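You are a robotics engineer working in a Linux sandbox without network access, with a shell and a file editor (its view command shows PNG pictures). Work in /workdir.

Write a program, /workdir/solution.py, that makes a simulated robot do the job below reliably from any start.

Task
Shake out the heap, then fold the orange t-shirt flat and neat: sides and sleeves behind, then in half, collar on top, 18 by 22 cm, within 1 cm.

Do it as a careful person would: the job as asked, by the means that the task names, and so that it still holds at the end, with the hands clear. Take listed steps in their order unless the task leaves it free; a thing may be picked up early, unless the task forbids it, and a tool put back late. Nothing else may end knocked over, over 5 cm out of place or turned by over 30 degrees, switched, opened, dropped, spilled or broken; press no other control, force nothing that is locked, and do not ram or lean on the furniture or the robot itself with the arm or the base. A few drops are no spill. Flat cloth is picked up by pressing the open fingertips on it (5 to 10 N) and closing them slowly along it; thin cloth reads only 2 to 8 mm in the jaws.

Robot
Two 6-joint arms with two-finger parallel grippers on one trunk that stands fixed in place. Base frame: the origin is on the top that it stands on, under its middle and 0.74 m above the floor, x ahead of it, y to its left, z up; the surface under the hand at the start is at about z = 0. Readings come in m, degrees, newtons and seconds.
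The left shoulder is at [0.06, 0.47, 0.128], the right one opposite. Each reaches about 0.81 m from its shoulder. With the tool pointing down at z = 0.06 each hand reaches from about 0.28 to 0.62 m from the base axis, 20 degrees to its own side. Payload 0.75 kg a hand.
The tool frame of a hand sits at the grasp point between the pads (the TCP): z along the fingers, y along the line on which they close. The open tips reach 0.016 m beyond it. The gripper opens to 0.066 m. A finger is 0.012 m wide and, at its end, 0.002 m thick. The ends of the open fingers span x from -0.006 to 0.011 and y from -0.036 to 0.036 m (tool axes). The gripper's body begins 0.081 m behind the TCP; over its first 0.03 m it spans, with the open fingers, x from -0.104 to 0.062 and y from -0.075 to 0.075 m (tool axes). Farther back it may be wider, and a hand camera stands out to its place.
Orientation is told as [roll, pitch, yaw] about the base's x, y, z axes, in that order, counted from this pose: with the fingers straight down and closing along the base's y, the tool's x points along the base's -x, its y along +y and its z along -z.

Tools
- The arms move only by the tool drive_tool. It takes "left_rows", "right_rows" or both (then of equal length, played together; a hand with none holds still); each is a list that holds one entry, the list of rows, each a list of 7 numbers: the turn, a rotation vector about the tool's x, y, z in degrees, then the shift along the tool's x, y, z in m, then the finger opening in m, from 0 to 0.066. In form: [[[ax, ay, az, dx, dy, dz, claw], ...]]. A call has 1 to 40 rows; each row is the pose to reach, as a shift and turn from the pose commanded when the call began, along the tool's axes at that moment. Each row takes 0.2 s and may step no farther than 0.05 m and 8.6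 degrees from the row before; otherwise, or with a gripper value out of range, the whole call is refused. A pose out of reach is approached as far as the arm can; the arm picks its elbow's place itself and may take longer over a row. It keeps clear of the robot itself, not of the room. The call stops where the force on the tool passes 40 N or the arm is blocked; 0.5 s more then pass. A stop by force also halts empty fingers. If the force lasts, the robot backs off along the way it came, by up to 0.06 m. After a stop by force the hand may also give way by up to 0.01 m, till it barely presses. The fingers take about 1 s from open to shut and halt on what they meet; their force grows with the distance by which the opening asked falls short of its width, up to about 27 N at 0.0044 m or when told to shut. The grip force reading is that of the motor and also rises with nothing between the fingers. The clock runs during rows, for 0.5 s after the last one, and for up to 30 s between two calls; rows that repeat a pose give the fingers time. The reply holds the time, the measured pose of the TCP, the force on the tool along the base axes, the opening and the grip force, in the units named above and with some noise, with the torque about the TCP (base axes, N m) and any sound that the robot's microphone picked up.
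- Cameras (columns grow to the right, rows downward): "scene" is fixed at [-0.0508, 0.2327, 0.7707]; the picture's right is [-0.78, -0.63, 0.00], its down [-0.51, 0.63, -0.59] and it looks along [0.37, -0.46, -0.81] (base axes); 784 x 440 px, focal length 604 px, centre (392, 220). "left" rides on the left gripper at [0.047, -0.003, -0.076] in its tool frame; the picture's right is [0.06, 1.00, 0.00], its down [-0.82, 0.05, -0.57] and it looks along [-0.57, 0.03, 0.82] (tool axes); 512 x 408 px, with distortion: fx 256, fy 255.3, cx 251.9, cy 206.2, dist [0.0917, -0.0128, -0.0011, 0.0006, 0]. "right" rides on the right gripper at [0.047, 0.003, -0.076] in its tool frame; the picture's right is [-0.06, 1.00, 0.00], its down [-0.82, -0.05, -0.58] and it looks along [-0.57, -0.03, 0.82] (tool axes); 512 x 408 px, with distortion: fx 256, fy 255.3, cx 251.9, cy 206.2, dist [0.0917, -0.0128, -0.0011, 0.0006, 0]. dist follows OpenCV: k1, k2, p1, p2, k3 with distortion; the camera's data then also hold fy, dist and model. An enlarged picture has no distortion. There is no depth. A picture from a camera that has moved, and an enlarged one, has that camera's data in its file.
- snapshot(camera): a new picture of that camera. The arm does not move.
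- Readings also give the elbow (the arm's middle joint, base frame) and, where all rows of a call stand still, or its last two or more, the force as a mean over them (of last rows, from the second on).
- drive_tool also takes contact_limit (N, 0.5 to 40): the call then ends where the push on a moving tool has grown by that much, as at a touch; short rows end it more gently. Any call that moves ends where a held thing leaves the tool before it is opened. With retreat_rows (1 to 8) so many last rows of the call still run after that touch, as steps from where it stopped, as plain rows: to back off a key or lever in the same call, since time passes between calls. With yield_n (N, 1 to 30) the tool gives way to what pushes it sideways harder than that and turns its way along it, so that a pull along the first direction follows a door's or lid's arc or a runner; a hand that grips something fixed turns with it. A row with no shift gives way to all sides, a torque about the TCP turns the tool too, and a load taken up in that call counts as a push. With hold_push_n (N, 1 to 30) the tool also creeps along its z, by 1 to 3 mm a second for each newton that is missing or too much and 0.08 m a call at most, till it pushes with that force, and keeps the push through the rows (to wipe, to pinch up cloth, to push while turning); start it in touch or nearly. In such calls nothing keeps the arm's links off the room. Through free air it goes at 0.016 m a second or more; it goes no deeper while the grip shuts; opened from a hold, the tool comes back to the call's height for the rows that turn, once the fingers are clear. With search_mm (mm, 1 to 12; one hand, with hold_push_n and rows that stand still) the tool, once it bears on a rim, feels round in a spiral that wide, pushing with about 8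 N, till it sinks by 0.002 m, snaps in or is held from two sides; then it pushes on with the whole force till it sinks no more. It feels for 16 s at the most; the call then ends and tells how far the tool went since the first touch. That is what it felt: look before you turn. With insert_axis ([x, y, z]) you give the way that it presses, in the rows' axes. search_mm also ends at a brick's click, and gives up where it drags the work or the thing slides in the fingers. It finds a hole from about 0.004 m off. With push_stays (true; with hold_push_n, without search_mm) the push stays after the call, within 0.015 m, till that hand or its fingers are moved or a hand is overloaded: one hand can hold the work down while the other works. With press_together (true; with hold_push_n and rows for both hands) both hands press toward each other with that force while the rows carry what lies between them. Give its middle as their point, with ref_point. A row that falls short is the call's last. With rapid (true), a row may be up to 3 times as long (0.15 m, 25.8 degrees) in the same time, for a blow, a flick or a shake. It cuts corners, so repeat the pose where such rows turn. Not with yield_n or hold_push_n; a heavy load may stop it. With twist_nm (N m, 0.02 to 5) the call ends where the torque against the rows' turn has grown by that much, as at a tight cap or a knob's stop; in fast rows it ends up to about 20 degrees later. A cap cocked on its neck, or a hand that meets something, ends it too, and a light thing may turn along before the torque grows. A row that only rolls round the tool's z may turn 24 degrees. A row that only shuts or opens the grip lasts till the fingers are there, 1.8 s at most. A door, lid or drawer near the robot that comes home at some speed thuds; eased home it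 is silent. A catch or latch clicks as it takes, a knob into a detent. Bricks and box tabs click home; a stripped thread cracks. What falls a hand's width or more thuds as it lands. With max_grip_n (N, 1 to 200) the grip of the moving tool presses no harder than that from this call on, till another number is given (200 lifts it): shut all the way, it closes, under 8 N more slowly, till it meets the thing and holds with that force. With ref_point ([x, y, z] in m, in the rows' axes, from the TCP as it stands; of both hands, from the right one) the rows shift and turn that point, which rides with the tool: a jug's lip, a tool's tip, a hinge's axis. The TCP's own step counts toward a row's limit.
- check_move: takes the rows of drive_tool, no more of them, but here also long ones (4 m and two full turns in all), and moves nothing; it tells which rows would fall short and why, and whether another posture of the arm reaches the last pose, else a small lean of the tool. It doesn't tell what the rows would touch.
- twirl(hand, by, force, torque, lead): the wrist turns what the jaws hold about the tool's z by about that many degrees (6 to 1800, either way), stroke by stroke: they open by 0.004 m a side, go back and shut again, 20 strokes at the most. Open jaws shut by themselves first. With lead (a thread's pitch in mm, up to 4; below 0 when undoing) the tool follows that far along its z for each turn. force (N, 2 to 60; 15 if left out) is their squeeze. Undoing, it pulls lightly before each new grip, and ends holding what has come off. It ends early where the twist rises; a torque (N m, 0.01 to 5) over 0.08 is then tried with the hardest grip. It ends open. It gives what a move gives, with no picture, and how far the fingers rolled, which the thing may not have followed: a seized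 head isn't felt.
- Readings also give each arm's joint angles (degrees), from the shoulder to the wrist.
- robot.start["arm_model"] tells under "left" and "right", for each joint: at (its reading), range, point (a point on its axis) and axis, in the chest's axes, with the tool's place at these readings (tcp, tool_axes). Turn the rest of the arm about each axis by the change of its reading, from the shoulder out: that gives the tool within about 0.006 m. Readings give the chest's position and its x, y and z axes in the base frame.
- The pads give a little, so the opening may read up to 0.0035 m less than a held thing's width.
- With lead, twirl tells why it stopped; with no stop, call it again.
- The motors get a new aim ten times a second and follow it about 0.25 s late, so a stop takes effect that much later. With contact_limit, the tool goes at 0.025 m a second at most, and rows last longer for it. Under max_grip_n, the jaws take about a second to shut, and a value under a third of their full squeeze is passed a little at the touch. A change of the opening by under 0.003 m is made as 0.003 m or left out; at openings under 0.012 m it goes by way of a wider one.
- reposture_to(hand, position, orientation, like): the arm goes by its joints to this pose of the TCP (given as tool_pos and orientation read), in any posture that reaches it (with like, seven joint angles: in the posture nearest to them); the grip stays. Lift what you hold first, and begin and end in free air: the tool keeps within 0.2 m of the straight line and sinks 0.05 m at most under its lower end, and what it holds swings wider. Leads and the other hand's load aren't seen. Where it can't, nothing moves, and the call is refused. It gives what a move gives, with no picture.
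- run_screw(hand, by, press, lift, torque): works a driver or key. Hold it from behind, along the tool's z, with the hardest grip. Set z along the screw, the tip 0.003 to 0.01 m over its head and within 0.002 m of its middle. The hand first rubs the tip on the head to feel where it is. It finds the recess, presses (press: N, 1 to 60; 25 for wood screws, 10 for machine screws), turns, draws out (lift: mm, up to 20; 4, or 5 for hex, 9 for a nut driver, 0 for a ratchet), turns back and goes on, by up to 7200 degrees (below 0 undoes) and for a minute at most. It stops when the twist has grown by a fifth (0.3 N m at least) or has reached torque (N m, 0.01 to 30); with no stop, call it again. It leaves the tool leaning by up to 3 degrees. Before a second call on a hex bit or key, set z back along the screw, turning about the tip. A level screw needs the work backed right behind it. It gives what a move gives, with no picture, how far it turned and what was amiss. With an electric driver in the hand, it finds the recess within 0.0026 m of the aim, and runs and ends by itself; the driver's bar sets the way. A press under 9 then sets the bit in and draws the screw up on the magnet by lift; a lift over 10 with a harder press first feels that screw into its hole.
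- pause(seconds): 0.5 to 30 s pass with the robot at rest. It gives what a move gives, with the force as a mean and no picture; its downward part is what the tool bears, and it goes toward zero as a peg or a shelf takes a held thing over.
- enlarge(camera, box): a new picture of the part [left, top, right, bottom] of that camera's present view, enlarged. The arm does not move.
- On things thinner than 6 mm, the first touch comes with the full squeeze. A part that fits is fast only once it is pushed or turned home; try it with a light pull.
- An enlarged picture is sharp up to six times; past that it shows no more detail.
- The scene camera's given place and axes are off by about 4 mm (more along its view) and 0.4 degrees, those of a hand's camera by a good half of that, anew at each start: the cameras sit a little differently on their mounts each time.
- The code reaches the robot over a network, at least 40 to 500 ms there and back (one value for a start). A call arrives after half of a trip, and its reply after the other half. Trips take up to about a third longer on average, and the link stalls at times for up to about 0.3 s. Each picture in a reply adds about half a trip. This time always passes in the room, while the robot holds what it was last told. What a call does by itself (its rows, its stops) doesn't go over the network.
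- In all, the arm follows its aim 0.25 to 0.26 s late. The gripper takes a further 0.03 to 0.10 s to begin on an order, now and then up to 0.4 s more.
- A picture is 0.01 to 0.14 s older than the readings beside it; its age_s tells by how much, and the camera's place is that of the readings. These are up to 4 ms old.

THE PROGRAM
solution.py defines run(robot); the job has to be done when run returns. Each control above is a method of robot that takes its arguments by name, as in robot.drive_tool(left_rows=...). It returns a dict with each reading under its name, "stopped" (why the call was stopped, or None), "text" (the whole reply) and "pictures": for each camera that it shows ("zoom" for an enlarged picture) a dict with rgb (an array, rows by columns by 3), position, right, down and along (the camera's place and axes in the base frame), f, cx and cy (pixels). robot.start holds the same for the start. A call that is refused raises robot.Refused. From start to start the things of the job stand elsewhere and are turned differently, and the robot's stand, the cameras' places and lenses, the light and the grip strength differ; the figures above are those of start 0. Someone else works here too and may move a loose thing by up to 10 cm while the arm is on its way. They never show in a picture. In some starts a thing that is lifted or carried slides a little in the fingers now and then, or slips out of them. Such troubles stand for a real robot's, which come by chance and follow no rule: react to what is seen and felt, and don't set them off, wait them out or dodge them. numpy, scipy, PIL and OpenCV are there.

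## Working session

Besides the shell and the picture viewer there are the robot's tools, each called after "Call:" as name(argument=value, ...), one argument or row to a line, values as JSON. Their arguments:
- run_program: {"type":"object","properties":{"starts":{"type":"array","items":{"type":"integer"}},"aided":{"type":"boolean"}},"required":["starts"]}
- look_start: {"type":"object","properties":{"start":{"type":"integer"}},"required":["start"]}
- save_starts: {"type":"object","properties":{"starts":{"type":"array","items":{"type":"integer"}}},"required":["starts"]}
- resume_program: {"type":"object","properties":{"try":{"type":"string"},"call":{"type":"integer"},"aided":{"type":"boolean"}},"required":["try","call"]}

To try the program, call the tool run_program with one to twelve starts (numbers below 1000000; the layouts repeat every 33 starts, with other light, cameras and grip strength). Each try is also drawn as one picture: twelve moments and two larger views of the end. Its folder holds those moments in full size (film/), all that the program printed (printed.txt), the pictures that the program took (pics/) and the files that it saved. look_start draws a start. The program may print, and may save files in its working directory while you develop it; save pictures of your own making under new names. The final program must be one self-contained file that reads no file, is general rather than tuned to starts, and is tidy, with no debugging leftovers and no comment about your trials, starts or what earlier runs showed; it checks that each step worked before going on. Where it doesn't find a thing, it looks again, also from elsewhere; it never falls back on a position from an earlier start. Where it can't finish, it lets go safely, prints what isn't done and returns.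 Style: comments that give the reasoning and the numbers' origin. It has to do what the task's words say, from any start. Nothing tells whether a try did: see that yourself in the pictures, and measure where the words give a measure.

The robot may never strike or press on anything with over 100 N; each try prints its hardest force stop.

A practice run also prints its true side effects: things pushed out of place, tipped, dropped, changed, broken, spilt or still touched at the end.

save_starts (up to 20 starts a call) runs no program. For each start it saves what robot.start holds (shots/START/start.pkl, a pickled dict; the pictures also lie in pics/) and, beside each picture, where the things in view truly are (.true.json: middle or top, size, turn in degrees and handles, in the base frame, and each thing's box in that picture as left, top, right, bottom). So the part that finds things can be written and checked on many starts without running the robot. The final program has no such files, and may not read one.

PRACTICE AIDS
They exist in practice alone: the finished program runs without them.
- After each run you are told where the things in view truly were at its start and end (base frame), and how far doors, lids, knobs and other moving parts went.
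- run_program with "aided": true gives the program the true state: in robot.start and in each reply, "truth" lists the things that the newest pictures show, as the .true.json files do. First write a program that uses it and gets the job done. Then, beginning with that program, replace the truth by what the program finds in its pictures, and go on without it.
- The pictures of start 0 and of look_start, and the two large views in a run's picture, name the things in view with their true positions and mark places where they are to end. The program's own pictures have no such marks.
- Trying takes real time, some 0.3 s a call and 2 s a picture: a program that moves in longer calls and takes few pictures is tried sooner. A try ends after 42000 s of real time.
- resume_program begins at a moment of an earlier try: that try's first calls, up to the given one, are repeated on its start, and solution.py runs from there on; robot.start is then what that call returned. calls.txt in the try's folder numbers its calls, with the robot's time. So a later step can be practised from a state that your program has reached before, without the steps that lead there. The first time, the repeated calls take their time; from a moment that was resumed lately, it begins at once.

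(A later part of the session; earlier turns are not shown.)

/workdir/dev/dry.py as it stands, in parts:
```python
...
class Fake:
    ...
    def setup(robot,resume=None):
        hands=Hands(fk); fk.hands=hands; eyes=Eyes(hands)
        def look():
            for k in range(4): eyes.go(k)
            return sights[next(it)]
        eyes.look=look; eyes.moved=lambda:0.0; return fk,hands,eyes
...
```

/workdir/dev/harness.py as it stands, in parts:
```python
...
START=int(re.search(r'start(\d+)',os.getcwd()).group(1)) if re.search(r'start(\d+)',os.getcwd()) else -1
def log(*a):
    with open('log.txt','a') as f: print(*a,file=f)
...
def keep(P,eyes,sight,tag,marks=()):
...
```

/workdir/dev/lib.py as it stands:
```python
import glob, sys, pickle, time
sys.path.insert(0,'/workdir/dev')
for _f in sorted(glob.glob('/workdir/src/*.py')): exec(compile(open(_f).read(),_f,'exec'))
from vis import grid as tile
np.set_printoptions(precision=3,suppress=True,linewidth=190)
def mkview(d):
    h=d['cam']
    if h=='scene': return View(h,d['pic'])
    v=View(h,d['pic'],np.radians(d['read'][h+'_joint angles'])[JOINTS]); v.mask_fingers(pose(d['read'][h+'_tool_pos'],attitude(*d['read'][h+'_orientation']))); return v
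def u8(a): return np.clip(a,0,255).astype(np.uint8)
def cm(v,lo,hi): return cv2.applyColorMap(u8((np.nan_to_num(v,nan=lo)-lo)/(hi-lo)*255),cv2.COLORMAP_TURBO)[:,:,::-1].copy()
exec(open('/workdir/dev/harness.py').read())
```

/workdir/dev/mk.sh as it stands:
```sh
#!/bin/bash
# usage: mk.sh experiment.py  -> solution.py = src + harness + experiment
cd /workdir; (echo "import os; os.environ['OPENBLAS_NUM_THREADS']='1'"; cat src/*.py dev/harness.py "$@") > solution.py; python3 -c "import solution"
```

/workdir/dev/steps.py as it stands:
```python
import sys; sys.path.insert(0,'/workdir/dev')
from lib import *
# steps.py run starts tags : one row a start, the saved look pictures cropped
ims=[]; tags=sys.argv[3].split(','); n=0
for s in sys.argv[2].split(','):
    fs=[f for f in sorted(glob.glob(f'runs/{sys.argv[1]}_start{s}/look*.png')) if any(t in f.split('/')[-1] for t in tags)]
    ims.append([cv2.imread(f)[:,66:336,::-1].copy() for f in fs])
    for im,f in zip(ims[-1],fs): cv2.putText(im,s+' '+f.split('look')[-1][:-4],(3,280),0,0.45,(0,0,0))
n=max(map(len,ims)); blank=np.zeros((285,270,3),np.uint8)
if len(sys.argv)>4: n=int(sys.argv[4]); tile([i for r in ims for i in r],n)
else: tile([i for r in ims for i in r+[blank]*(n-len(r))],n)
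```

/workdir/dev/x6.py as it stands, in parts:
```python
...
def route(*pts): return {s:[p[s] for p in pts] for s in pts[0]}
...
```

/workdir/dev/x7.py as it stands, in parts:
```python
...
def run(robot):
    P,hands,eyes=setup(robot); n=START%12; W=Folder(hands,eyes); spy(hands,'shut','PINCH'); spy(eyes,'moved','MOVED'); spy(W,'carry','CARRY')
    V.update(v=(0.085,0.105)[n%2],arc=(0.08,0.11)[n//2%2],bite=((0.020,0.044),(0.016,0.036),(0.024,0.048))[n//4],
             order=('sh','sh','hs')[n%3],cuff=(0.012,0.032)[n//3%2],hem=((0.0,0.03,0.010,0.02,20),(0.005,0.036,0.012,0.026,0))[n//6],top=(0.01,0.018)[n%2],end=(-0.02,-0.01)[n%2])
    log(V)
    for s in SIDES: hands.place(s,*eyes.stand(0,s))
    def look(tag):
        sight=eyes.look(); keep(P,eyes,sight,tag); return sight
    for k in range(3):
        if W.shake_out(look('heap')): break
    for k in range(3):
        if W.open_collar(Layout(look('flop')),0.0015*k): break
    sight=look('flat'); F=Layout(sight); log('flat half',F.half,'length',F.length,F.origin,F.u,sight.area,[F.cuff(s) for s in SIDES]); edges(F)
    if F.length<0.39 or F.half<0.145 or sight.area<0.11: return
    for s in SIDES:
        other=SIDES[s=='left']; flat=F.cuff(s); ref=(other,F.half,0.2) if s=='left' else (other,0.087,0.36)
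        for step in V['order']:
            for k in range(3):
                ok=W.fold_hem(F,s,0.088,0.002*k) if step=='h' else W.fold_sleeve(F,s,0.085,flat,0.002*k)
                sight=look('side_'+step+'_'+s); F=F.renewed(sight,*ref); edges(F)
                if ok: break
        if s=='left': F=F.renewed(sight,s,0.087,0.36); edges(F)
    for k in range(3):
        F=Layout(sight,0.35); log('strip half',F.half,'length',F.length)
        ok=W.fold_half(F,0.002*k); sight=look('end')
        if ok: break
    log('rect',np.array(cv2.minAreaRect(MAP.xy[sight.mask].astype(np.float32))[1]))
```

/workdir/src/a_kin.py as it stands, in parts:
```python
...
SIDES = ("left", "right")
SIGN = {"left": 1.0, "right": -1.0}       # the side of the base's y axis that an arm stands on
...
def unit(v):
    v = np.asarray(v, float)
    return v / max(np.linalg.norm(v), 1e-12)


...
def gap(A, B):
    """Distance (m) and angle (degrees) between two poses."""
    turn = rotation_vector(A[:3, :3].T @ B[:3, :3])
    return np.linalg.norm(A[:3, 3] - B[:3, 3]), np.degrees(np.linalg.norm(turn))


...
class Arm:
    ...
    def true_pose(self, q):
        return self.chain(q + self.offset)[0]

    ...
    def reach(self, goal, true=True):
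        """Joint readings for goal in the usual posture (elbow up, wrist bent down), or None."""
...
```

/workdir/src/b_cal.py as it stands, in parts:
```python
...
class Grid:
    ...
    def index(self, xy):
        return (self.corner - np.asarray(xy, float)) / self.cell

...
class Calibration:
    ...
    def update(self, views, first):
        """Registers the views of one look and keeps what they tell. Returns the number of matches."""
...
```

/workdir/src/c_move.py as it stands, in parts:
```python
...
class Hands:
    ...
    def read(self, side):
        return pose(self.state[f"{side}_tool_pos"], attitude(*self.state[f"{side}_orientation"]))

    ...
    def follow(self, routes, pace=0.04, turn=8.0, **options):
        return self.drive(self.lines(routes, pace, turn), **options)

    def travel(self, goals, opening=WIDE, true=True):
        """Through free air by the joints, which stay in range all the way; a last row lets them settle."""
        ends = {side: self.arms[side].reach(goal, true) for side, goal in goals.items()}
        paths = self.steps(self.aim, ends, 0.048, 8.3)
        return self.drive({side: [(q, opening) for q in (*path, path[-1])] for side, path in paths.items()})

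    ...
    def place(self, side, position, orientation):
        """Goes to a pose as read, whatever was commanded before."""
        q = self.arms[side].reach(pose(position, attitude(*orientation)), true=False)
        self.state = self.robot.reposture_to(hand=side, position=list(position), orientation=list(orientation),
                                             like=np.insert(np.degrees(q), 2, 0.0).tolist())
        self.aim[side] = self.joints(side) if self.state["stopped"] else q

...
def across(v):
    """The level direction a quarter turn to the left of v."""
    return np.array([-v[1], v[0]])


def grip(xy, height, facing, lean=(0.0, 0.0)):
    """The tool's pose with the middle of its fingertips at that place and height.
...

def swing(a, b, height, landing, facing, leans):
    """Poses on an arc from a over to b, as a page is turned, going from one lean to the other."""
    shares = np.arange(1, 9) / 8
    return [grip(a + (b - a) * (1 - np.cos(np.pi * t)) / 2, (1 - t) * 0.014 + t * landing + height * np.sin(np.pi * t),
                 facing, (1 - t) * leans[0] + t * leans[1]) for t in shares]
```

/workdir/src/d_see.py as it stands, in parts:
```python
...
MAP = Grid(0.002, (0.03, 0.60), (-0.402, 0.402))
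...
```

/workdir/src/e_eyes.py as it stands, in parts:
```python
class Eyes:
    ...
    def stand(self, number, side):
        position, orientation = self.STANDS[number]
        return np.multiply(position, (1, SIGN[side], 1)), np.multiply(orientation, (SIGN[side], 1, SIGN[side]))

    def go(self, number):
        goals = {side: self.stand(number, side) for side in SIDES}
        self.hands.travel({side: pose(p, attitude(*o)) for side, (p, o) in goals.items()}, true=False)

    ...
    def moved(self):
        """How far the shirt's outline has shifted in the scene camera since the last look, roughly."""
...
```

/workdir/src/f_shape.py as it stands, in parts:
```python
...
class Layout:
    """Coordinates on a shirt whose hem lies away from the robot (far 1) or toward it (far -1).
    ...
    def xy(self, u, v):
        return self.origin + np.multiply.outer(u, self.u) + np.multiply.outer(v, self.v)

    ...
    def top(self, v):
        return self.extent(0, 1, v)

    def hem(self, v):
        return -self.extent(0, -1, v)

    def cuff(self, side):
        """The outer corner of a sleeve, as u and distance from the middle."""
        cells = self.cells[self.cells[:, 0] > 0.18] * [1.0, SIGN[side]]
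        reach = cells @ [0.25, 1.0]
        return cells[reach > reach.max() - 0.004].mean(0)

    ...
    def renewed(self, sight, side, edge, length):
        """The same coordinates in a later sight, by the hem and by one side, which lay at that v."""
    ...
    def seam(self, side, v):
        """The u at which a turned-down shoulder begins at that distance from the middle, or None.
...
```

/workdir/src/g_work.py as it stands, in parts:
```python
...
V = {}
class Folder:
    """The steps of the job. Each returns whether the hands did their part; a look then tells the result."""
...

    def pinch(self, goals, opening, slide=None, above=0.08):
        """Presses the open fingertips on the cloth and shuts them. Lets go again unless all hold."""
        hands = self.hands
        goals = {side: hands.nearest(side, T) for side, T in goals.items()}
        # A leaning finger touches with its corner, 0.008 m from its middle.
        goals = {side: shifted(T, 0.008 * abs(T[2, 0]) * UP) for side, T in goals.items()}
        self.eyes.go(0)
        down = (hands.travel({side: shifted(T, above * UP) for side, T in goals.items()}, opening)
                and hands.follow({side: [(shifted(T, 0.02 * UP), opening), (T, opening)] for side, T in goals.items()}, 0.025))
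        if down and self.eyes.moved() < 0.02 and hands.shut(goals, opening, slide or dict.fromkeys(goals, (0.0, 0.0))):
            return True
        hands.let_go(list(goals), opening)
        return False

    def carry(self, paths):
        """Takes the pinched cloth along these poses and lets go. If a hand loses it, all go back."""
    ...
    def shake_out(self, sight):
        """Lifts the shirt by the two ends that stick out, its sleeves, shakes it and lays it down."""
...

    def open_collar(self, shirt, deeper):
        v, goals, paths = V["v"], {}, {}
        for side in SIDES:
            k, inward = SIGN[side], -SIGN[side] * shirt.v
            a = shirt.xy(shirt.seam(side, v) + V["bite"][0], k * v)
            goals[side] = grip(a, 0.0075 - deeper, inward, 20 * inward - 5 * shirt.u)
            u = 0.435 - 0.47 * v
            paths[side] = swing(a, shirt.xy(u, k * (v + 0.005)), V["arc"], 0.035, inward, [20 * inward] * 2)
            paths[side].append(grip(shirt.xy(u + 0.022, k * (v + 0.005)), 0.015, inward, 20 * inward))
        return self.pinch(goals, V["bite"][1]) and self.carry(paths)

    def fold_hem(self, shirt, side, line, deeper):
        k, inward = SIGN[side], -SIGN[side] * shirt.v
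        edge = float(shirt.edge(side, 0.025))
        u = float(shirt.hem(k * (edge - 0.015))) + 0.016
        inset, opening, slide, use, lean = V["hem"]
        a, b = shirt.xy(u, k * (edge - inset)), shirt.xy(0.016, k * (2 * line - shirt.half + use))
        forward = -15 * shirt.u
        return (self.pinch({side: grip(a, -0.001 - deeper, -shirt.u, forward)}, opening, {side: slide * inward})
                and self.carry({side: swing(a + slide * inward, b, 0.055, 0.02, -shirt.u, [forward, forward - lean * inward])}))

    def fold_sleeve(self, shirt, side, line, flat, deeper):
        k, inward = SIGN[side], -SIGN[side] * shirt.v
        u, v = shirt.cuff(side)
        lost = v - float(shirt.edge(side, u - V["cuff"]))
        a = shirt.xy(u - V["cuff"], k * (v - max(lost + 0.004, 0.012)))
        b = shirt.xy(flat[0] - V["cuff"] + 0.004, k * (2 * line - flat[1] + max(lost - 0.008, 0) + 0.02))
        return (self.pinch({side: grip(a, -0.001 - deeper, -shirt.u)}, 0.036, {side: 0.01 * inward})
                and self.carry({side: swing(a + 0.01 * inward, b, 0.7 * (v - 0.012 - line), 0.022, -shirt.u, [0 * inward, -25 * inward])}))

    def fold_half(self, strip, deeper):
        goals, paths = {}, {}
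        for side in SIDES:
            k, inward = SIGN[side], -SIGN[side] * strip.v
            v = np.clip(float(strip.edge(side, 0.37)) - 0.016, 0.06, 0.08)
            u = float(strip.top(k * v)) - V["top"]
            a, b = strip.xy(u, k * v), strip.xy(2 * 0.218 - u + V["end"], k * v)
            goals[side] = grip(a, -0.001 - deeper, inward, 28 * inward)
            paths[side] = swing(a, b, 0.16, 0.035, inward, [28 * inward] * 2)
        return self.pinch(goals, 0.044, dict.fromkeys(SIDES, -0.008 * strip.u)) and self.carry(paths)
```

View /tmp/m.png

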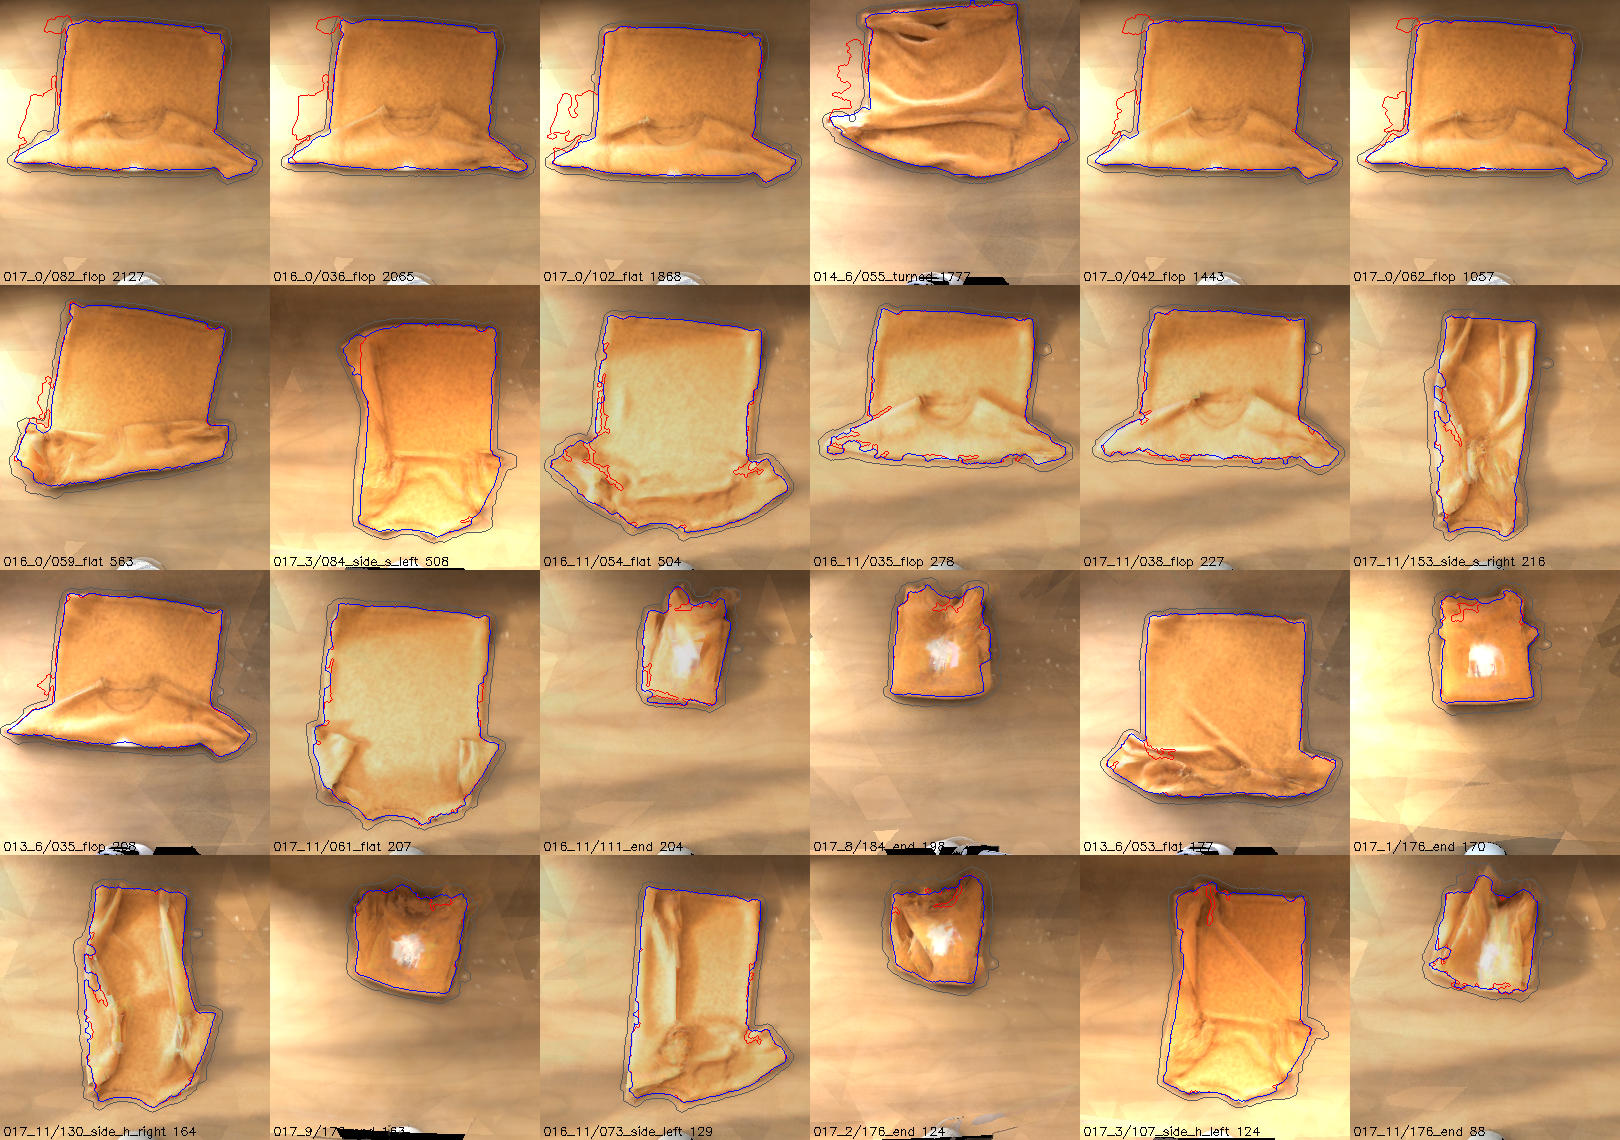

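```bash
cd /workdir; python - <<'E'
s=open('src/c_move.py').read()
a=s.index('def swing(')
s=s[:a]+'''def turned(v, degrees):
    return np.cos(np.radians(degrees)) * v + np.sin(np.radians(degrees)) * across(v)


def swing(a, b, height, landing, facing, leans, yaw=0.0):
    """Poses on an arc from a over to b, as a page is turned, going from one lean to the other."""
    shares = np.arange(1, 9) / 8
    return [grip(a + (b - a) * (1 - np.cos(np.pi * t)) / 2, (1 - t) * 0.014 + t * landing + height * np.sin(np.pi * t),
                 turned(facing, t * yaw), (1 - t) * leans[0] + t * leans[1]) for t in shares]
'''
open('src/c_move.py','w').write(s)
s=open('src/g_work.py').read()
a=s.index('    def open_collar(')
s=s[:a]+'''    def open_collar(self, shirt, deeper):
        v, goals, paths = V["v"], {}, {}
        for side in SIDES:
            k, inward = SIGN[side], -SIGN[side] * shirt.v
            if v < 0.15:
                a = shirt.xy(shirt.seam(side, 0.105) + 0.55 * (v - 0.105) + 0.022, k * v)
                goals[side] = grip(a, 0.0075 - deeper, inward, 20 * inward - 5 * shirt.u)
            else:
                a = shirt.xy(float(shirt.hem(k * v)) + 0.008, k * v)
                goals[side] = grip(a, 0.0 - deeper, inward, 20 * inward)
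            u = 0.435 - 0.47 * v
            paths[side] = swing(a, shirt.xy(u, k * (v + 0.005)), V["arc"], 0.035, inward, [20 * inward] * 2)
            paths[side].append(grip(shirt.xy(u + 0.012, k * (v + 0.005)), 0.015, inward, 20 * inward))
        return self.pinch(goals, 0.046 if v < 0.15 else 0.036) and self.carry(paths)

    def stretch(self, shirt, kind, deeper):
        goals, paths, slides = {}, {}, {}
        draw = np.clip(shirt.xy(0.44, 0.0)[0] - 0.085, 0.005, 0.025)
        for side in SIDES:
            k, inward = SIGN[side], -SIGN[side] * shirt.v
            if kind == "C":
                u, v = shirt.cuff(side)
                a, facing, lean, slides[side] = shirt.xy(u - 0.012, k * (v - 0.012)), -shirt.u, 0 * inward, 0.01 * inward
                b = shirt.xy(0.325 + draw, k * 0.228)
            else:
                v = 0.15
                u = float(shirt.top(k * v)) - 0.008
                a, facing, lean, slides[side] = shirt.xy(u, k * v), turned(inward, -k * 25), 15 * inward, -0.008 * shirt.u
                facing = unit(inward + 0.47 * shirt.u)
                lean = 15 * facing
                b = shirt.xy(0.378 + draw, k * (v + 0.004))
            goals[side] = grip(a, -0.001 - deeper, facing, lean)
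            paths[side] = [grip(a + t * (b - a), z, facing, lean) for t, z in ((0, 0.02), (0, 0.04), (0, 0.06), (0.2, 0.06), (0.45, 0.05), (0.75, 0.035), (1, 0.015))]
        return self.pinch(goals, 0.036, slides) and self.carry(paths)

    def wipe(self, shirt):
        hands, routes = self.hands, {}
        for side in SIDES:
            k, inward = SIGN[side], -SIGN[side] * shirt.v
            routes[side] = [(grip(shirt.xy(u, k * v), z, inward, 28 * inward), 0.04)
                            for u, v, z in ((0.31, 0.075, 0.08), (0.31, 0.075, 0.02), (0.31, 0.08, 0.007), (0.30, 0.25, 0.007), (0.30, 0.26, 0.08))]
        self.eyes.go(0)
        return hands.travel({side: route[0][0] for side, route in routes.items()}, 0.04) and hands.follow(routes, 0.02)

    def fold_side(self, shirt, side, line, deeper):
        other, k, inward = SIDES[side == "left"], SIGN[side], -SIGN[side] * shirt.v
        edge = float(shirt.edge(side, 0.025))
        u = float(shirt.hem(k * (edge - 0.015))) + 0.016
        a, b = shirt.xy(u, k * (edge - 0.005)), shirt.xy(u, k * (2 * line - edge + 0.022))
        forward = -15 * shirt.u
        goals, slides = {side: grip(a, -0.001 - deeper, -shirt.u, forward)}, {side: 0.012 * inward}
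        paths = {side: swing(a + slides[side], b, 0.055, 0.02, -shirt.u, [forward, forward - V["hemlean"] * inward])}

        angle = np.radians(V["alpha"])
        out, into = np.array([-np.cos(angle), np.sin(angle)]), np.array([-np.sin(angle), -np.cos(angle)])
        spot = shirt.cuff(side) - V["inboard"] * out + 0.006 * into
        held = spot + 0.012 * into
        a, b = shirt.xy(*spot * [1, k]), shirt.xy(held[0], k * (2 * (line - 0.003) - held[1] + 0.012))
        facing, slides[other] = shirt.xy(*out * [1, k]) - shirt.origin, 0.008 * (shirt.xy(*into * [1, k]) - shirt.origin)
        for lean in (25, 30, 35, 40, 45, 50):
            goals[other] = grip(a, -0.001 - deeper, facing, lean * facing)
            q = self.hands.arms[other].reach(goals[other])
            if q is not None and gap(self.hands.arms[other].true_pose(q), goals[other])[1] < 1:
                break
        paths[other] = swing(a + slides[other], b, 0.7 * (held[1] - line), 0.024, facing, [lean * facing, -15 * inward], -k * V["yaw"])
        return self.pinch(goals, 0.036, slides, stand=1) and self.carry(paths)

    def fold_half(self, strip, deeper):
        goals, paths = {}, {}
        for side in SIDES:
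            k, inward = SIGN[side], -SIGN[side] * strip.v
            v = np.clip(float(strip.edge(side, 0.37)) - 0.016, 0.06, 0.08)
            u = float(strip.top(k * v)) - 0.01
            a, b = strip.xy(u, k * v), strip.xy(0.456 - u, k * v)
            goals[side] = grip(a, -0.001 - deeper, inward, 28 * inward)
            paths[side] = swing(a, b, V["H"], 0.04, inward, [28 * inward] * 2)
        return self.pinch(goals, 0.04, dict.fromkeys(SIDES, -0.008 * strip.u)) and self.carry(paths)
'''
s=s.replace("slide=None, above=0.08):","slide=None, above=0.08, stand=0):").replace("        self.eyes.go(0)\n        down","        self.eyes.go(stand)\n        down").replace("moved() < 0.02 ","moved() < 0.03 ")
open('src/g_work.py','w').write(s)
E
cat > dev/x8.py <<'E'

def edges(F): 
    us=np.arange(0.02,0.40,0.04); log('EDGES',*[(F.edge(s,us)*1000).round().astype(int) for s in SIDES],F.origin,F.u)
def spy(obj,name,tag):
    f=getattr(obj,name)
    def g(*a,**k):
        r=f(*a,**k); log(tag,r,[obj.state[s+'_width'] for s in SIDES] if hasattr(obj,'state') else ''); return r
    setattr(obj,name,g)
def run(robot):
    P,hands,eyes=setup(robot); n=START%12; W=Folder(hands,eyes); spy(hands,'shut','PINCH'); spy(eyes,'moved','MOVED'); spy(W,'carry','CARRY')
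    V.update(v=(0.105,0.125,0.105,0.125,0.105,0.178)[n%6],arc=(0.075,0.09)[n//6],tidy=('SC','CS','WS','SW')[(n+n//4)%4],
             hemlean=(0,15)[n%2],inboard=(0.016,0.024)[n//6],H=(0.06,0.09,0.13)[n%3])
    V.update(zip(('alpha','yaw'),((65,105),(50,90),(65,60))[n//2%3]))
    log(V)
    for s in SIDES: hands.place(s,*eyes.stand(0,s))
    def look(tag):
        sight=eyes.look(); keep(P,eyes,sight,tag); return sight
    def flat(tag):
        sight=look(tag); F=Layout(sight); log('flat half',round(F.half,3),'length',round(F.length,3),F.origin,F.u,round(sight.area,4),[F.cuff(s) for s in SIDES]); return F
    for k in range(3):
        if W.shake_out(look('heap')): break
    for k in range(3):
        F=flat('flop' if k==0 else 'again')
        if F.length>0.39 or W.open_collar(F,0.0015*k): break
    F=flat('flat')
    if F.length<0.36 or F.half<0.145 or F.sight.area<0.11: return
    for step in V['tidy']:
        W.wipe(F) if step=='W' else W.stretch(F,step,0.0)
        F=flat('flat_'+step)
    edges(F)
    for s in SIDES:
        other=SIDES[s=='left']; ref=(other,F.half,0.2) if s=='left' else (other,0.087,0.36)
        for k in range(3):
            ok=W.fold_side(F,s,0.087,0.002*k)
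            sight=look('side_'+s); F=F.renewed(sight,*ref); edges(F)
            if ok: break
        if s=='left': F=F.renewed(sight,s,0.087,0.36); edges(F)
    for k in range(3):
        F=Layout(sight,0.35); log('strip half',F.half,'length',F.length)
        ok=W.fold_half(F,0.002*k); sight=look('end')
        if ok: break
    log('rect',np.array(cv2.minAreaRect(MAP.xy[sight.mask].astype(np.float32))[1]))
E
dev/mk.sh dev/x8.py; R=runs/017_start8; python dev/dry.py dev/x8.py $R/look*heap.pkl $R/look*flop.pkl $R/look*flat.pkl $R/look*flat.pkl $R/look*flat.pkl $R/look115*.pkl $R/look161*.pkl $R/look*end.pkl
```

```text
0 ok 651 3.1
1 ok 652 2.6
2 ok 657 2.1
3 ok 654 2.1
4 ok 645 2.0
5 ok 644 2.0
6 ok 654 2.0
7 ok 653 2.0
8 ok 657 2.0
9 ok 654 2.1
10 ok 646 2.2
11 ok 644 2.0
```

Call:
run_program(
  starts=[0,1,2,3,4,5,6,7,8,9,10,11],
  aided=true,
)

```text
start 0: the program ran to its end; ended at 268 s after 196 calls; force stops 0; side effects: none; picture: runs/018_start0/film.png
truly, at the start (base frame, m): orange t-shirt middle [0.208, -0.078, 0.032], its own corners (two of the hem, then the upper outer ends) [[0.128, -0.077, 0.001], [0.201, -0.074, 0.001], [0.249, -0.18, 0.001], [0.159, 0.003, 0.001]], the middle of its top edge [0.29, -0.107, 0.005], 21% lying open
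truly, at the end (base frame, m): orange t-shirt middle [0.348, -0.003, 0.015], its own corners (two of the hem, then the upper outer ends) [[0.462, -0.012, 0.012], [0.455, -0.072, 0.015], [0.347, -0.008, 0.011], [0.325, 0.048, 0.024]], the middle of its top edge [0.414, 0.005, 0.02], 27% lying open

start 1: the program ran to its end; ended at 309 s after 176 calls; force stops 0; side effects: none; picture: runs/018_start1/film.png
truly, at the start (base frame, m): orange t-shirt middle [0.302, 0.021, 0.032], its own corners (two of the hem, then the upper outer ends) [[0.228, -0.007, 0.001], [0.295, 0.022, 0.001], [0.379, -0.059, 0.001], [0.227, 0.078, 0.001]], the middle of its top edge [0.389, 0.024, 0.005], 21% lying open
truly, at the end (base frame, m): orange t-shirt middle [0.36, -0.034, 0.017], its own corners (two of the hem, then the upper outer ends) [[0.459, -0.031, 0.01], [0.449, -0.084, 0.026], [0.348, -0.042, 0.007], [0.343, -0.049, 0.026]], the middle of its top edge [0.455, -0.025, 0.036], 22% lying open

start 2: the program ran to its end; ended at 106 s after 61 calls; force stops 0; side effects: none; picture: runs/018_start2/film.png
truly, at the start (base frame, m): orange t-shirt middle [0.203, 0.095, 0.032], its own corners (two of the hem, then the upper outer ends) [[0.125, 0.08, 0.001], [0.196, 0.097, 0.001], [0.265, 0.003, 0.001], [0.138, 0.164, 0.001]], the middle of its top edge [0.289, 0.083, 0.005], 20% lying open
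truly, at the end (base frame, m): orange t-shirt middle [0.24, 0.023, 0.008], its own corners (two of the hem, then the upper outer ends) [[0.324, 0.24, 0.002], [0.474, -0.027, 0.007], [0.212, -0.227, 0.005], [0.192, 0.217, 0.016]], the middle of its top edge [0.175, -0.013, 0.017], 69% lying open

start 3: the program ran to its end; ended at 282 s after 169 calls; force stops 0; side effects: none; picture: runs/018_start3/film.png
truly, at the start (base frame, m): orange t-shirt middle [0.303, 0.026, 0.032], its own corners (two of the hem, then the upper outer ends) [[0.227, 0.002, 0.001], [0.295, 0.027, 0.001], [0.375, -0.058, 0.001], [0.23, 0.087, 0.001]], the middle of its top edge [0.389, 0.024, 0.005], 21% lying open
truly, at the end (base frame, m): orange t-shirt middle [0.373, -0.016, 0.015], its own corners (two of the hem, then the upper outer ends) [[0.502, 0.017, 0.008], [0.488, -0.056, 0.017], [0.357, 0.011, 0.023], [0.351, -0.054, 0.021]], the middle of its top edge [0.446, -0.023, 0.014], 27% lying open

start 4: the program ran to its end; ended at 338 s after 176 calls; force stops 0; side effects: none; picture: runs/018_start4/film.png
truly, at the start (base frame, m): orange t-shirt middle [0.304, -0.003, 0.032], its own corners (two of the hem, then the upper outer ends) [[0.225, -0.01, 0.001], [0.297, 0.001, 0.001], [0.356, -0.1, 0.001], [0.247, 0.073, 0.001]], the middle of its top edge [0.388, -0.023, 0.005], 21% lying open
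truly, at the end (base frame, m): orange t-shirt middle [0.36, -0.022, 0.017], its own corners (two of the hem, then the upper outer ends) [[0.473, -0.012, 0.017], [0.472, -0.077, 0.014], [0.311, 0.002, 0.011], [0.344, -0.047, 0.026]], the middle of its top edge [0.453, -0.019, 0.019], 25% lying open

start 5: the program ran to its end; ended at 99 s after 62 calls; force stops 0; side effects: none; picture: runs/018_start5/film.png
truly, at the start (base frame, m): orange t-shirt middle [0.22, 0.104, 0.032], its own corners (two of the hem, then the upper outer ends) [[0.144, 0.127, 0.001], [0.215, 0.109, 0.001], [0.232, -0.006, 0.001], [0.195, 0.195, 0.001]], the middle of its top edge [0.291, 0.054, 0.005], 20% lying open
truly, at the end (base frame, m): orange t-shirt middle [0.287, -0.01, 0.006], its own corners (two of the hem, then the upper outer ends) [[0.484, 0.167, 0.002], [0.506, -0.135, 0.002], [0.193, -0.236, 0.006], [0.193, 0.202, 0.016]], the middle of its top edge [0.234, -0.02, 0.006], 80% lying open

start 6: the program crashed; ended at 174 s after 104 calls; force stops 0; side effects: none; picture: runs/018_start6/film.png
truly, at the start (base frame, m): orange t-shirt middle [0.315, -0.018, 0.032], its own corners (two of the hem, then the upper outer ends) [[0.236, -0.023, 0.001], [0.308, -0.014, 0.001], [0.365, -0.116, 0.001], [0.259, 0.059, 0.001]], the middle of its top edge [0.399, -0.04, 0.005], 20% lying open
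truly, at the end (base frame, m): orange t-shirt middle [0.274, 0.106, 0.004], its own corners (two of the hem, then the upper outer ends) [[0.528, 0.18, 0.005], [0.43, -0.125, 0.006], [0.122, -0.078, 0.011], [0.218, 0.312, 0.002]], the middle of its top edge [0.104, 0.17, 0.012], 90% lying open
Traceback (most recent call last):
  File "solution.py", line 1081, in run
    ok=W.fold_side(F,s,0.087,0.002*k)
  File "solution.py", line 969, in fold_side
    return self.pinch(goals, 0.036, slides, stand=1) and self.carry(paths)
           ~~~~~~~~~~^^^^^^^^^^^^^^^^^^^^^^^^^^^^^^^
  File "solution.py", line 857, in pinch
    goals = {side: hands.nearest(side, T) for side, T in goals.items()}
                   ~~~~~~~~~~~~~^^^^^^^^^
  File "solution.py", line 492, in nearest
    raise OutOfReach()
<run_path>.OutOfReach

start 7: the program crashed; ended at 267 s after 186 calls; force stops 0; side effects: child tee is still touched; picture: runs/018_start7/film.png
truly, at the start (base frame, m): orange t-shirt middle [0.313, 0.021, 0.032], its own corners (two of the hem, then the upper outer ends) [[0.236, 0.004, 0.001], [0.306, 0.023, 0.001], [0.378, -0.069, 0.001], [0.247, 0.088, 0.001]], the middle of its top edge [0.4, 0.011, 0.005], 20% lying open
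truly, at the end (base frame, m): orange t-shirt middle [0.318, 0.083, 0.032], its own corners (two of the hem, then the upper outer ends) [[0.526, 0.119, 0.011], [0.515, -0.035, 0.071], [0.323, 0.093, 0.143], [0.237, 0.246, 0.001]], the middle of its top edge [0.18, 0.12, 0.01], 50% lying open
Traceback (most recent call last):
  File "solution.py", line 1081, in run
    ok=W.fold_side(F,s,0.087,0.002*k)
  File "solution.py", line 969, in fold_side
    return self.pinch(goals, 0.036, slides, stand=1) and self.carry(paths)
                                                         ~~~~~~~~~~^^^^^^^
  File "solution.py", line 1054, in g
    r=f(*a,**k); log(tag,r,[obj.state[s+'_width'] for s in SIDES] if hasattr(obj,'state') else ''); return r
  File "solution.py", line 873, in carry
    arrived = hands.follow({side: [(T, 0.0) for T in path[first:last]] for side, path in paths.items()}, 0.028)
  File "solution.py", line 480, in follow
    return self.drive(self.lines(routes, pace, turn), **options)
                      ~~~~~~~~~~^^^^^^^^^^^^^^^^^^^^
  File "solution.py", line 463, in lines
    for side, steps in self.steps(q, ends, 1.15 * pace, turn + 0.3).items():
                       ~~~~~~~~~~^^^^^^^^^^^^^^^^^^^^^^^^^^^^^^^^^^
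  File "solution.py", line 471, in steps
    raise OutOfReach()
<run_path>.OutOfReach

start 8: the program crashed; ended at 182 s after 103 calls; force stops 0; side effects: none; picture: runs/018_start8/film.png
truly, at the start (base frame, m): orange t-shirt middle [0.336, 0.028, 0.032], its own corners (two of the hem, then the upper outer ends) [[0.257, 0.04, 0.001], [0.33, 0.033, 0.001], [0.365, -0.078, 0.001], [0.297, 0.115, 0.001]], the middle of its top edge [0.413, -0.01, 0.005], 21% lying open
truly, at the end (base frame, m): orange t-shirt middle [0.229, 0.077, 0.005], its own corners (two of the hem, then the upper outer ends) [[0.482, 0.147, 0.012], [0.38, -0.148, 0.004], [0.08, -0.103, 0.009], [0.192, 0.269, 0.005]], the middle of its top edge [0.094, 0.115, 0.007], 86% lying open
Traceback (most recent call last):
  File "solution.py", line 1081, in run
    ok=W.fold_side(F,s,0.087,0.002*k)
  File "solution.py", line 969, in fold_side
    return self.pinch(goals, 0.036, slides, stand=1) and self.carry(paths)
           ~~~~~~~~~~^^^^^^^^^^^^^^^^^^^^^^^^^^^^^^^
  File "solution.py", line 857, in pinch
    goals = {side: hands.nearest(side, T) for side, T in goals.items()}
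                   ~~~~~~~~~~~~~^^^^^^^^^
  File "solution.py", line 492, in nearest
    raise OutOfReach()
<run_path>.OutOfReach

start 9: the program ran to its end; ended at 116 s after 61 calls; force stops 0; side effects: none; picture: runs/018_start9/film.png
truly, at the start (base frame, m): orange t-shirt middle [0.279, 0.018, 0.032], its own corners (two of the hem, then the upper outer ends) [[0.2, 0.021, 0.001], [0.273, 0.022, 0.001], [0.318, -0.085, 0.001], [0.232, 0.1, 0.001]], the middle of its top edge [0.36, -0.013, 0.005], 21% lying open
truly, at the end (base frame, m): orange t-shirt middle [0.228, -0.039, 0.008], its own corners (two of the hem, then the upper outer ends) [[0.46, -0.017, 0.008], [0.29, -0.249, 0.002], [0.162, -0.218, 0.018], [0.205, 0.182, 0.008]], the middle of its top edge [0.189, -0.015, 0.009], 67% lying open

start 10: the program ran to its end; ended at 340 s after 222 calls; force stops 0; side effects: child tee is still touched; picture: runs/018_start10/film.png
truly, at the start (base frame, m): orange t-shirt middle [0.337, 0.076, 0.032], its own corners (two of the hem, then the upper outer ends) [[0.263, 0.046, 0.001], [0.329, 0.077, 0.001], [0.415, -0.002, 0.001], [0.26, 0.131, 0.001]], the middle of its top edge [0.424, 0.081, 0.005], 21% lying open
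truly, at the end (base frame, m): orange t-shirt middle [0.202, 0.006, 0.012], its own corners (two of the hem, then the upper outer ends) [[0.376, 0.12, 0.022], [0.418, 0.01, 0.016], [0.124, -0.053, 0.024], [0.176, 0.018, 0.039]], the middle of its top edge [0.044, -0.016, 0.002], 43% lying open

start 11: the program ran to its end; ended at 83 s after 61 calls; force stops 0; side effects: none; picture: runs/018_start11/film.png
truly, at the start (base frame, m): orange t-shirt middle [0.293, -0.008, 0.032], its own corners (two of the hem, then the upper outer ends) [[0.215, -0.023, 0.001], [0.286, -0.006, 0.001], [0.354, -0.101, 0.001], [0.229, 0.061, 0.001]], the middle of its top edge [0.379, -0.021, 0.005], 21% lying open
truly, at the end (base frame, m): orange t-shirt middle [0.293, 0.019, 0.006], its own corners (two of the hem, then the upper outer ends) [[0.501, 0.168, 0.002], [0.504, -0.139, 0.005], [0.188, -0.214, 0.007], [0.198, 0.238, 0.003]], the middle of its top edge [0.26, 0.01, 0.008], 78% lying open
```

```bash
cd /workdir; cat > dev/brief.sh <<'E'
#!/bin/bash
r=$1; shift; for s in "$@"; do echo -n "== $s "; grep -E "^(PINCH|MOVED|CARRY|flat|strip|rect|\{|SAY)" runs/${r}_start$s/log.txt | sed -e 's/np.float64//g; s/array//g' -e "s/'//g" | awk '/^MOVED/{if($2>0.012)printf "M%.3f ",$2; next} /^PINCH/{printf "P%s%s%s ",substr($2,1,1),$3,$4; next} /^CARRY/{printf "C%s| ",substr($2,1,1); next} /^flat/{printf "F(%s %s) ",$3,$5; next} {print}' | sed -e 's/0\.06[56][0-9]*/-/g; s/0\.00//g'; echo; done
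E
chmod +x dev/brief.sh; dev/brief.sh 018 0 1 2 3 4 5 6 7 8 9 10 11; rm -f /tmp/m.png; python dev/steps.py 018 0,1,3,4,7 flat,side,end 7; cp /tmp/m.png /tmp/m1.png; python dev/steps.py 018 2,5,9,11,6,8,10 flat,side,end 7; cp /tmp/m.png /tmp/m2.png
```

```text
== 0 {v: 0.105, arc: 0.075, tidy: SC, hemlean: 0, inboard: 0.016, H: 0.06, alpha: 65, yaw: 105}
PT[33,41] F(0.158 0.304) PT[26,26] CT| F(0.159 0.421) PT[41,44] CT| F(0.158 0.424) PT[33,33] CT| F(0.159 0.395) PT[41,67] CT| PT[44,33] CT| strip half 0.08372872111593384 length 0.3975364771177976
PT[37,81] CT| rect [0.181 0.215]

== 1 {v: 0.125, arc: 0.075, tidy: CS, hemlean: 15, inboard: 0.016, H: 0.09, alpha: 65, yaw: 105}
PT[31,46] F(0.158 0.3) PT[29,28] CT| F(0.159 0.434) PT[4,22] CT| F(0.16 0.398) PT[24,23] CT| F(0.159 0.429) PT[22,28] CT| PT[29,23] CT| strip half 0.07476478106599964 length 0.43157737208637476
PT[36,36] CT| rect [0.158 0.204]

== 2 {v: 0.105, arc: 0.075, tidy: WS, hemlean: 0, inboard: 0.016, H: 0.13, alpha: 50, yaw: 90}
PT[3,43] F(0.156 0.298) PT[3,27] CT| F(0.167 0.347) 
== 3 {v: 0.125, arc: 0.075, tidy: SW, hemlean: 15, inboard: 0.016, H: 0.06, alpha: 50, yaw: 90}
PT[31,36] F(0.157 0.315) M0.019 PT[2,28] CT| F(0.158 0.428) M0.027 PT[22,22] CT| F(0.157 0.433) F(0.157 0.42) PT[25,22] CT| PT[36,22] CT| strip half 0.07902856430976564 length 0.4225461368051159
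PT[31,28] CT| rect [0.184 0.227]

== 4 {v: 0.105, arc: 0.075, tidy: CS, hemlean: 0, inboard: 0.016, H: 0.09, alpha: 65, yaw: 60}
PT[27,46] F(0.158 0.3) PT[3,24] CT| F(0.158 0.427) PT[24,27] CT| F(0.159 0.397) PT[3,22] CT| F(0.158 0.433) PT[3,3] CT| PT[24,24] CT| strip half 0.08067551396074252 length 0.43667819550926135
PT[27,19] CT| rect [0.179 0.21 ]

== 5 {v: 0.178, arc: 0.075, tidy: WS, hemlean: 15, inboard: 0.016, H: 0.13, alpha: 65, yaw: 60}
PT[3,45] F(0.159 0.295) PT[27,24] CT| F(0.16 0.353) 
== 6 {v: 0.105, arc: 0.09, tidy: SW, hemlean: 0, inboard: 0.024, H: 0.06, alpha: 65, yaw: 105}
PT[34,46] F(0.159 0.301) PT[23,27] CT| F(0.159 0.43) PT[46,53] CT| F(0.159 0.433) F(0.16 0.417) 
== 7 {v: 0.125, arc: 0.09, tidy: SC, hemlean: 15, inboard: 0.024, H: 0.09, alpha: 65, yaw: 105}
PT[29,46] F(0.157 0.303) PF[14,21] F(0.157 0.301) PT[19,21] CT| F(0.156 0.424) PT[19,22] CT| F(0.156 0.425) PT[46,21] CT| F(0.158 0.388) PT[32,19] 
== 8 {v: 0.105, arc: 0.09, tidy: WS, hemlean: 0, inboard: 0.024, H: 0.13, alpha: 50, yaw: 90}
PT[42,48] F(0.157 0.299) PT[34,32] CT| F(0.158 0.427) F(0.161 0.372) PT[29,32] CT| F(0.16 0.4) 
== 9 {v: 0.125, arc: 0.09, tidy: SW, hemlean: 15, inboard: 0.024, H: 0.06, alpha: 50, yaw: 90}
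PT[31,45] F(0.159 0.305) PT[2,42] CT| F(0.166 0.314) 
== 10 {v: 0.105, arc: 0.09, tidy: SC, hemlean: 0, inboard: 0.024, H: 0.09, alpha: 65, yaw: 60}
PT[27,42] F(0.158 0.299) PT[29,25] CT| F(0.158 0.432) PT[19,23] CT| F(0.161 0.418) PT[44,34] CT| F(0.16 0.393) PT[23,71] CT| PT[29,27] CT| strip half 0.08242758636179537 length 0.3760309803007212
strip half 0.08349998552316709 length 0.382619664200468
strip half 0.08318280675163527 length 0.38310553133784303
rect [0.391 0.196]

== 11 {v: 0.178, arc: 0.09, tidy: CS, hemlean: 15, inboard: 0.024, H: 0.13, alpha: 65, yaw: 60}
PT[2,36] F(0.158 0.315) PT[41,26] CT| F(0.154 0.343) 
```

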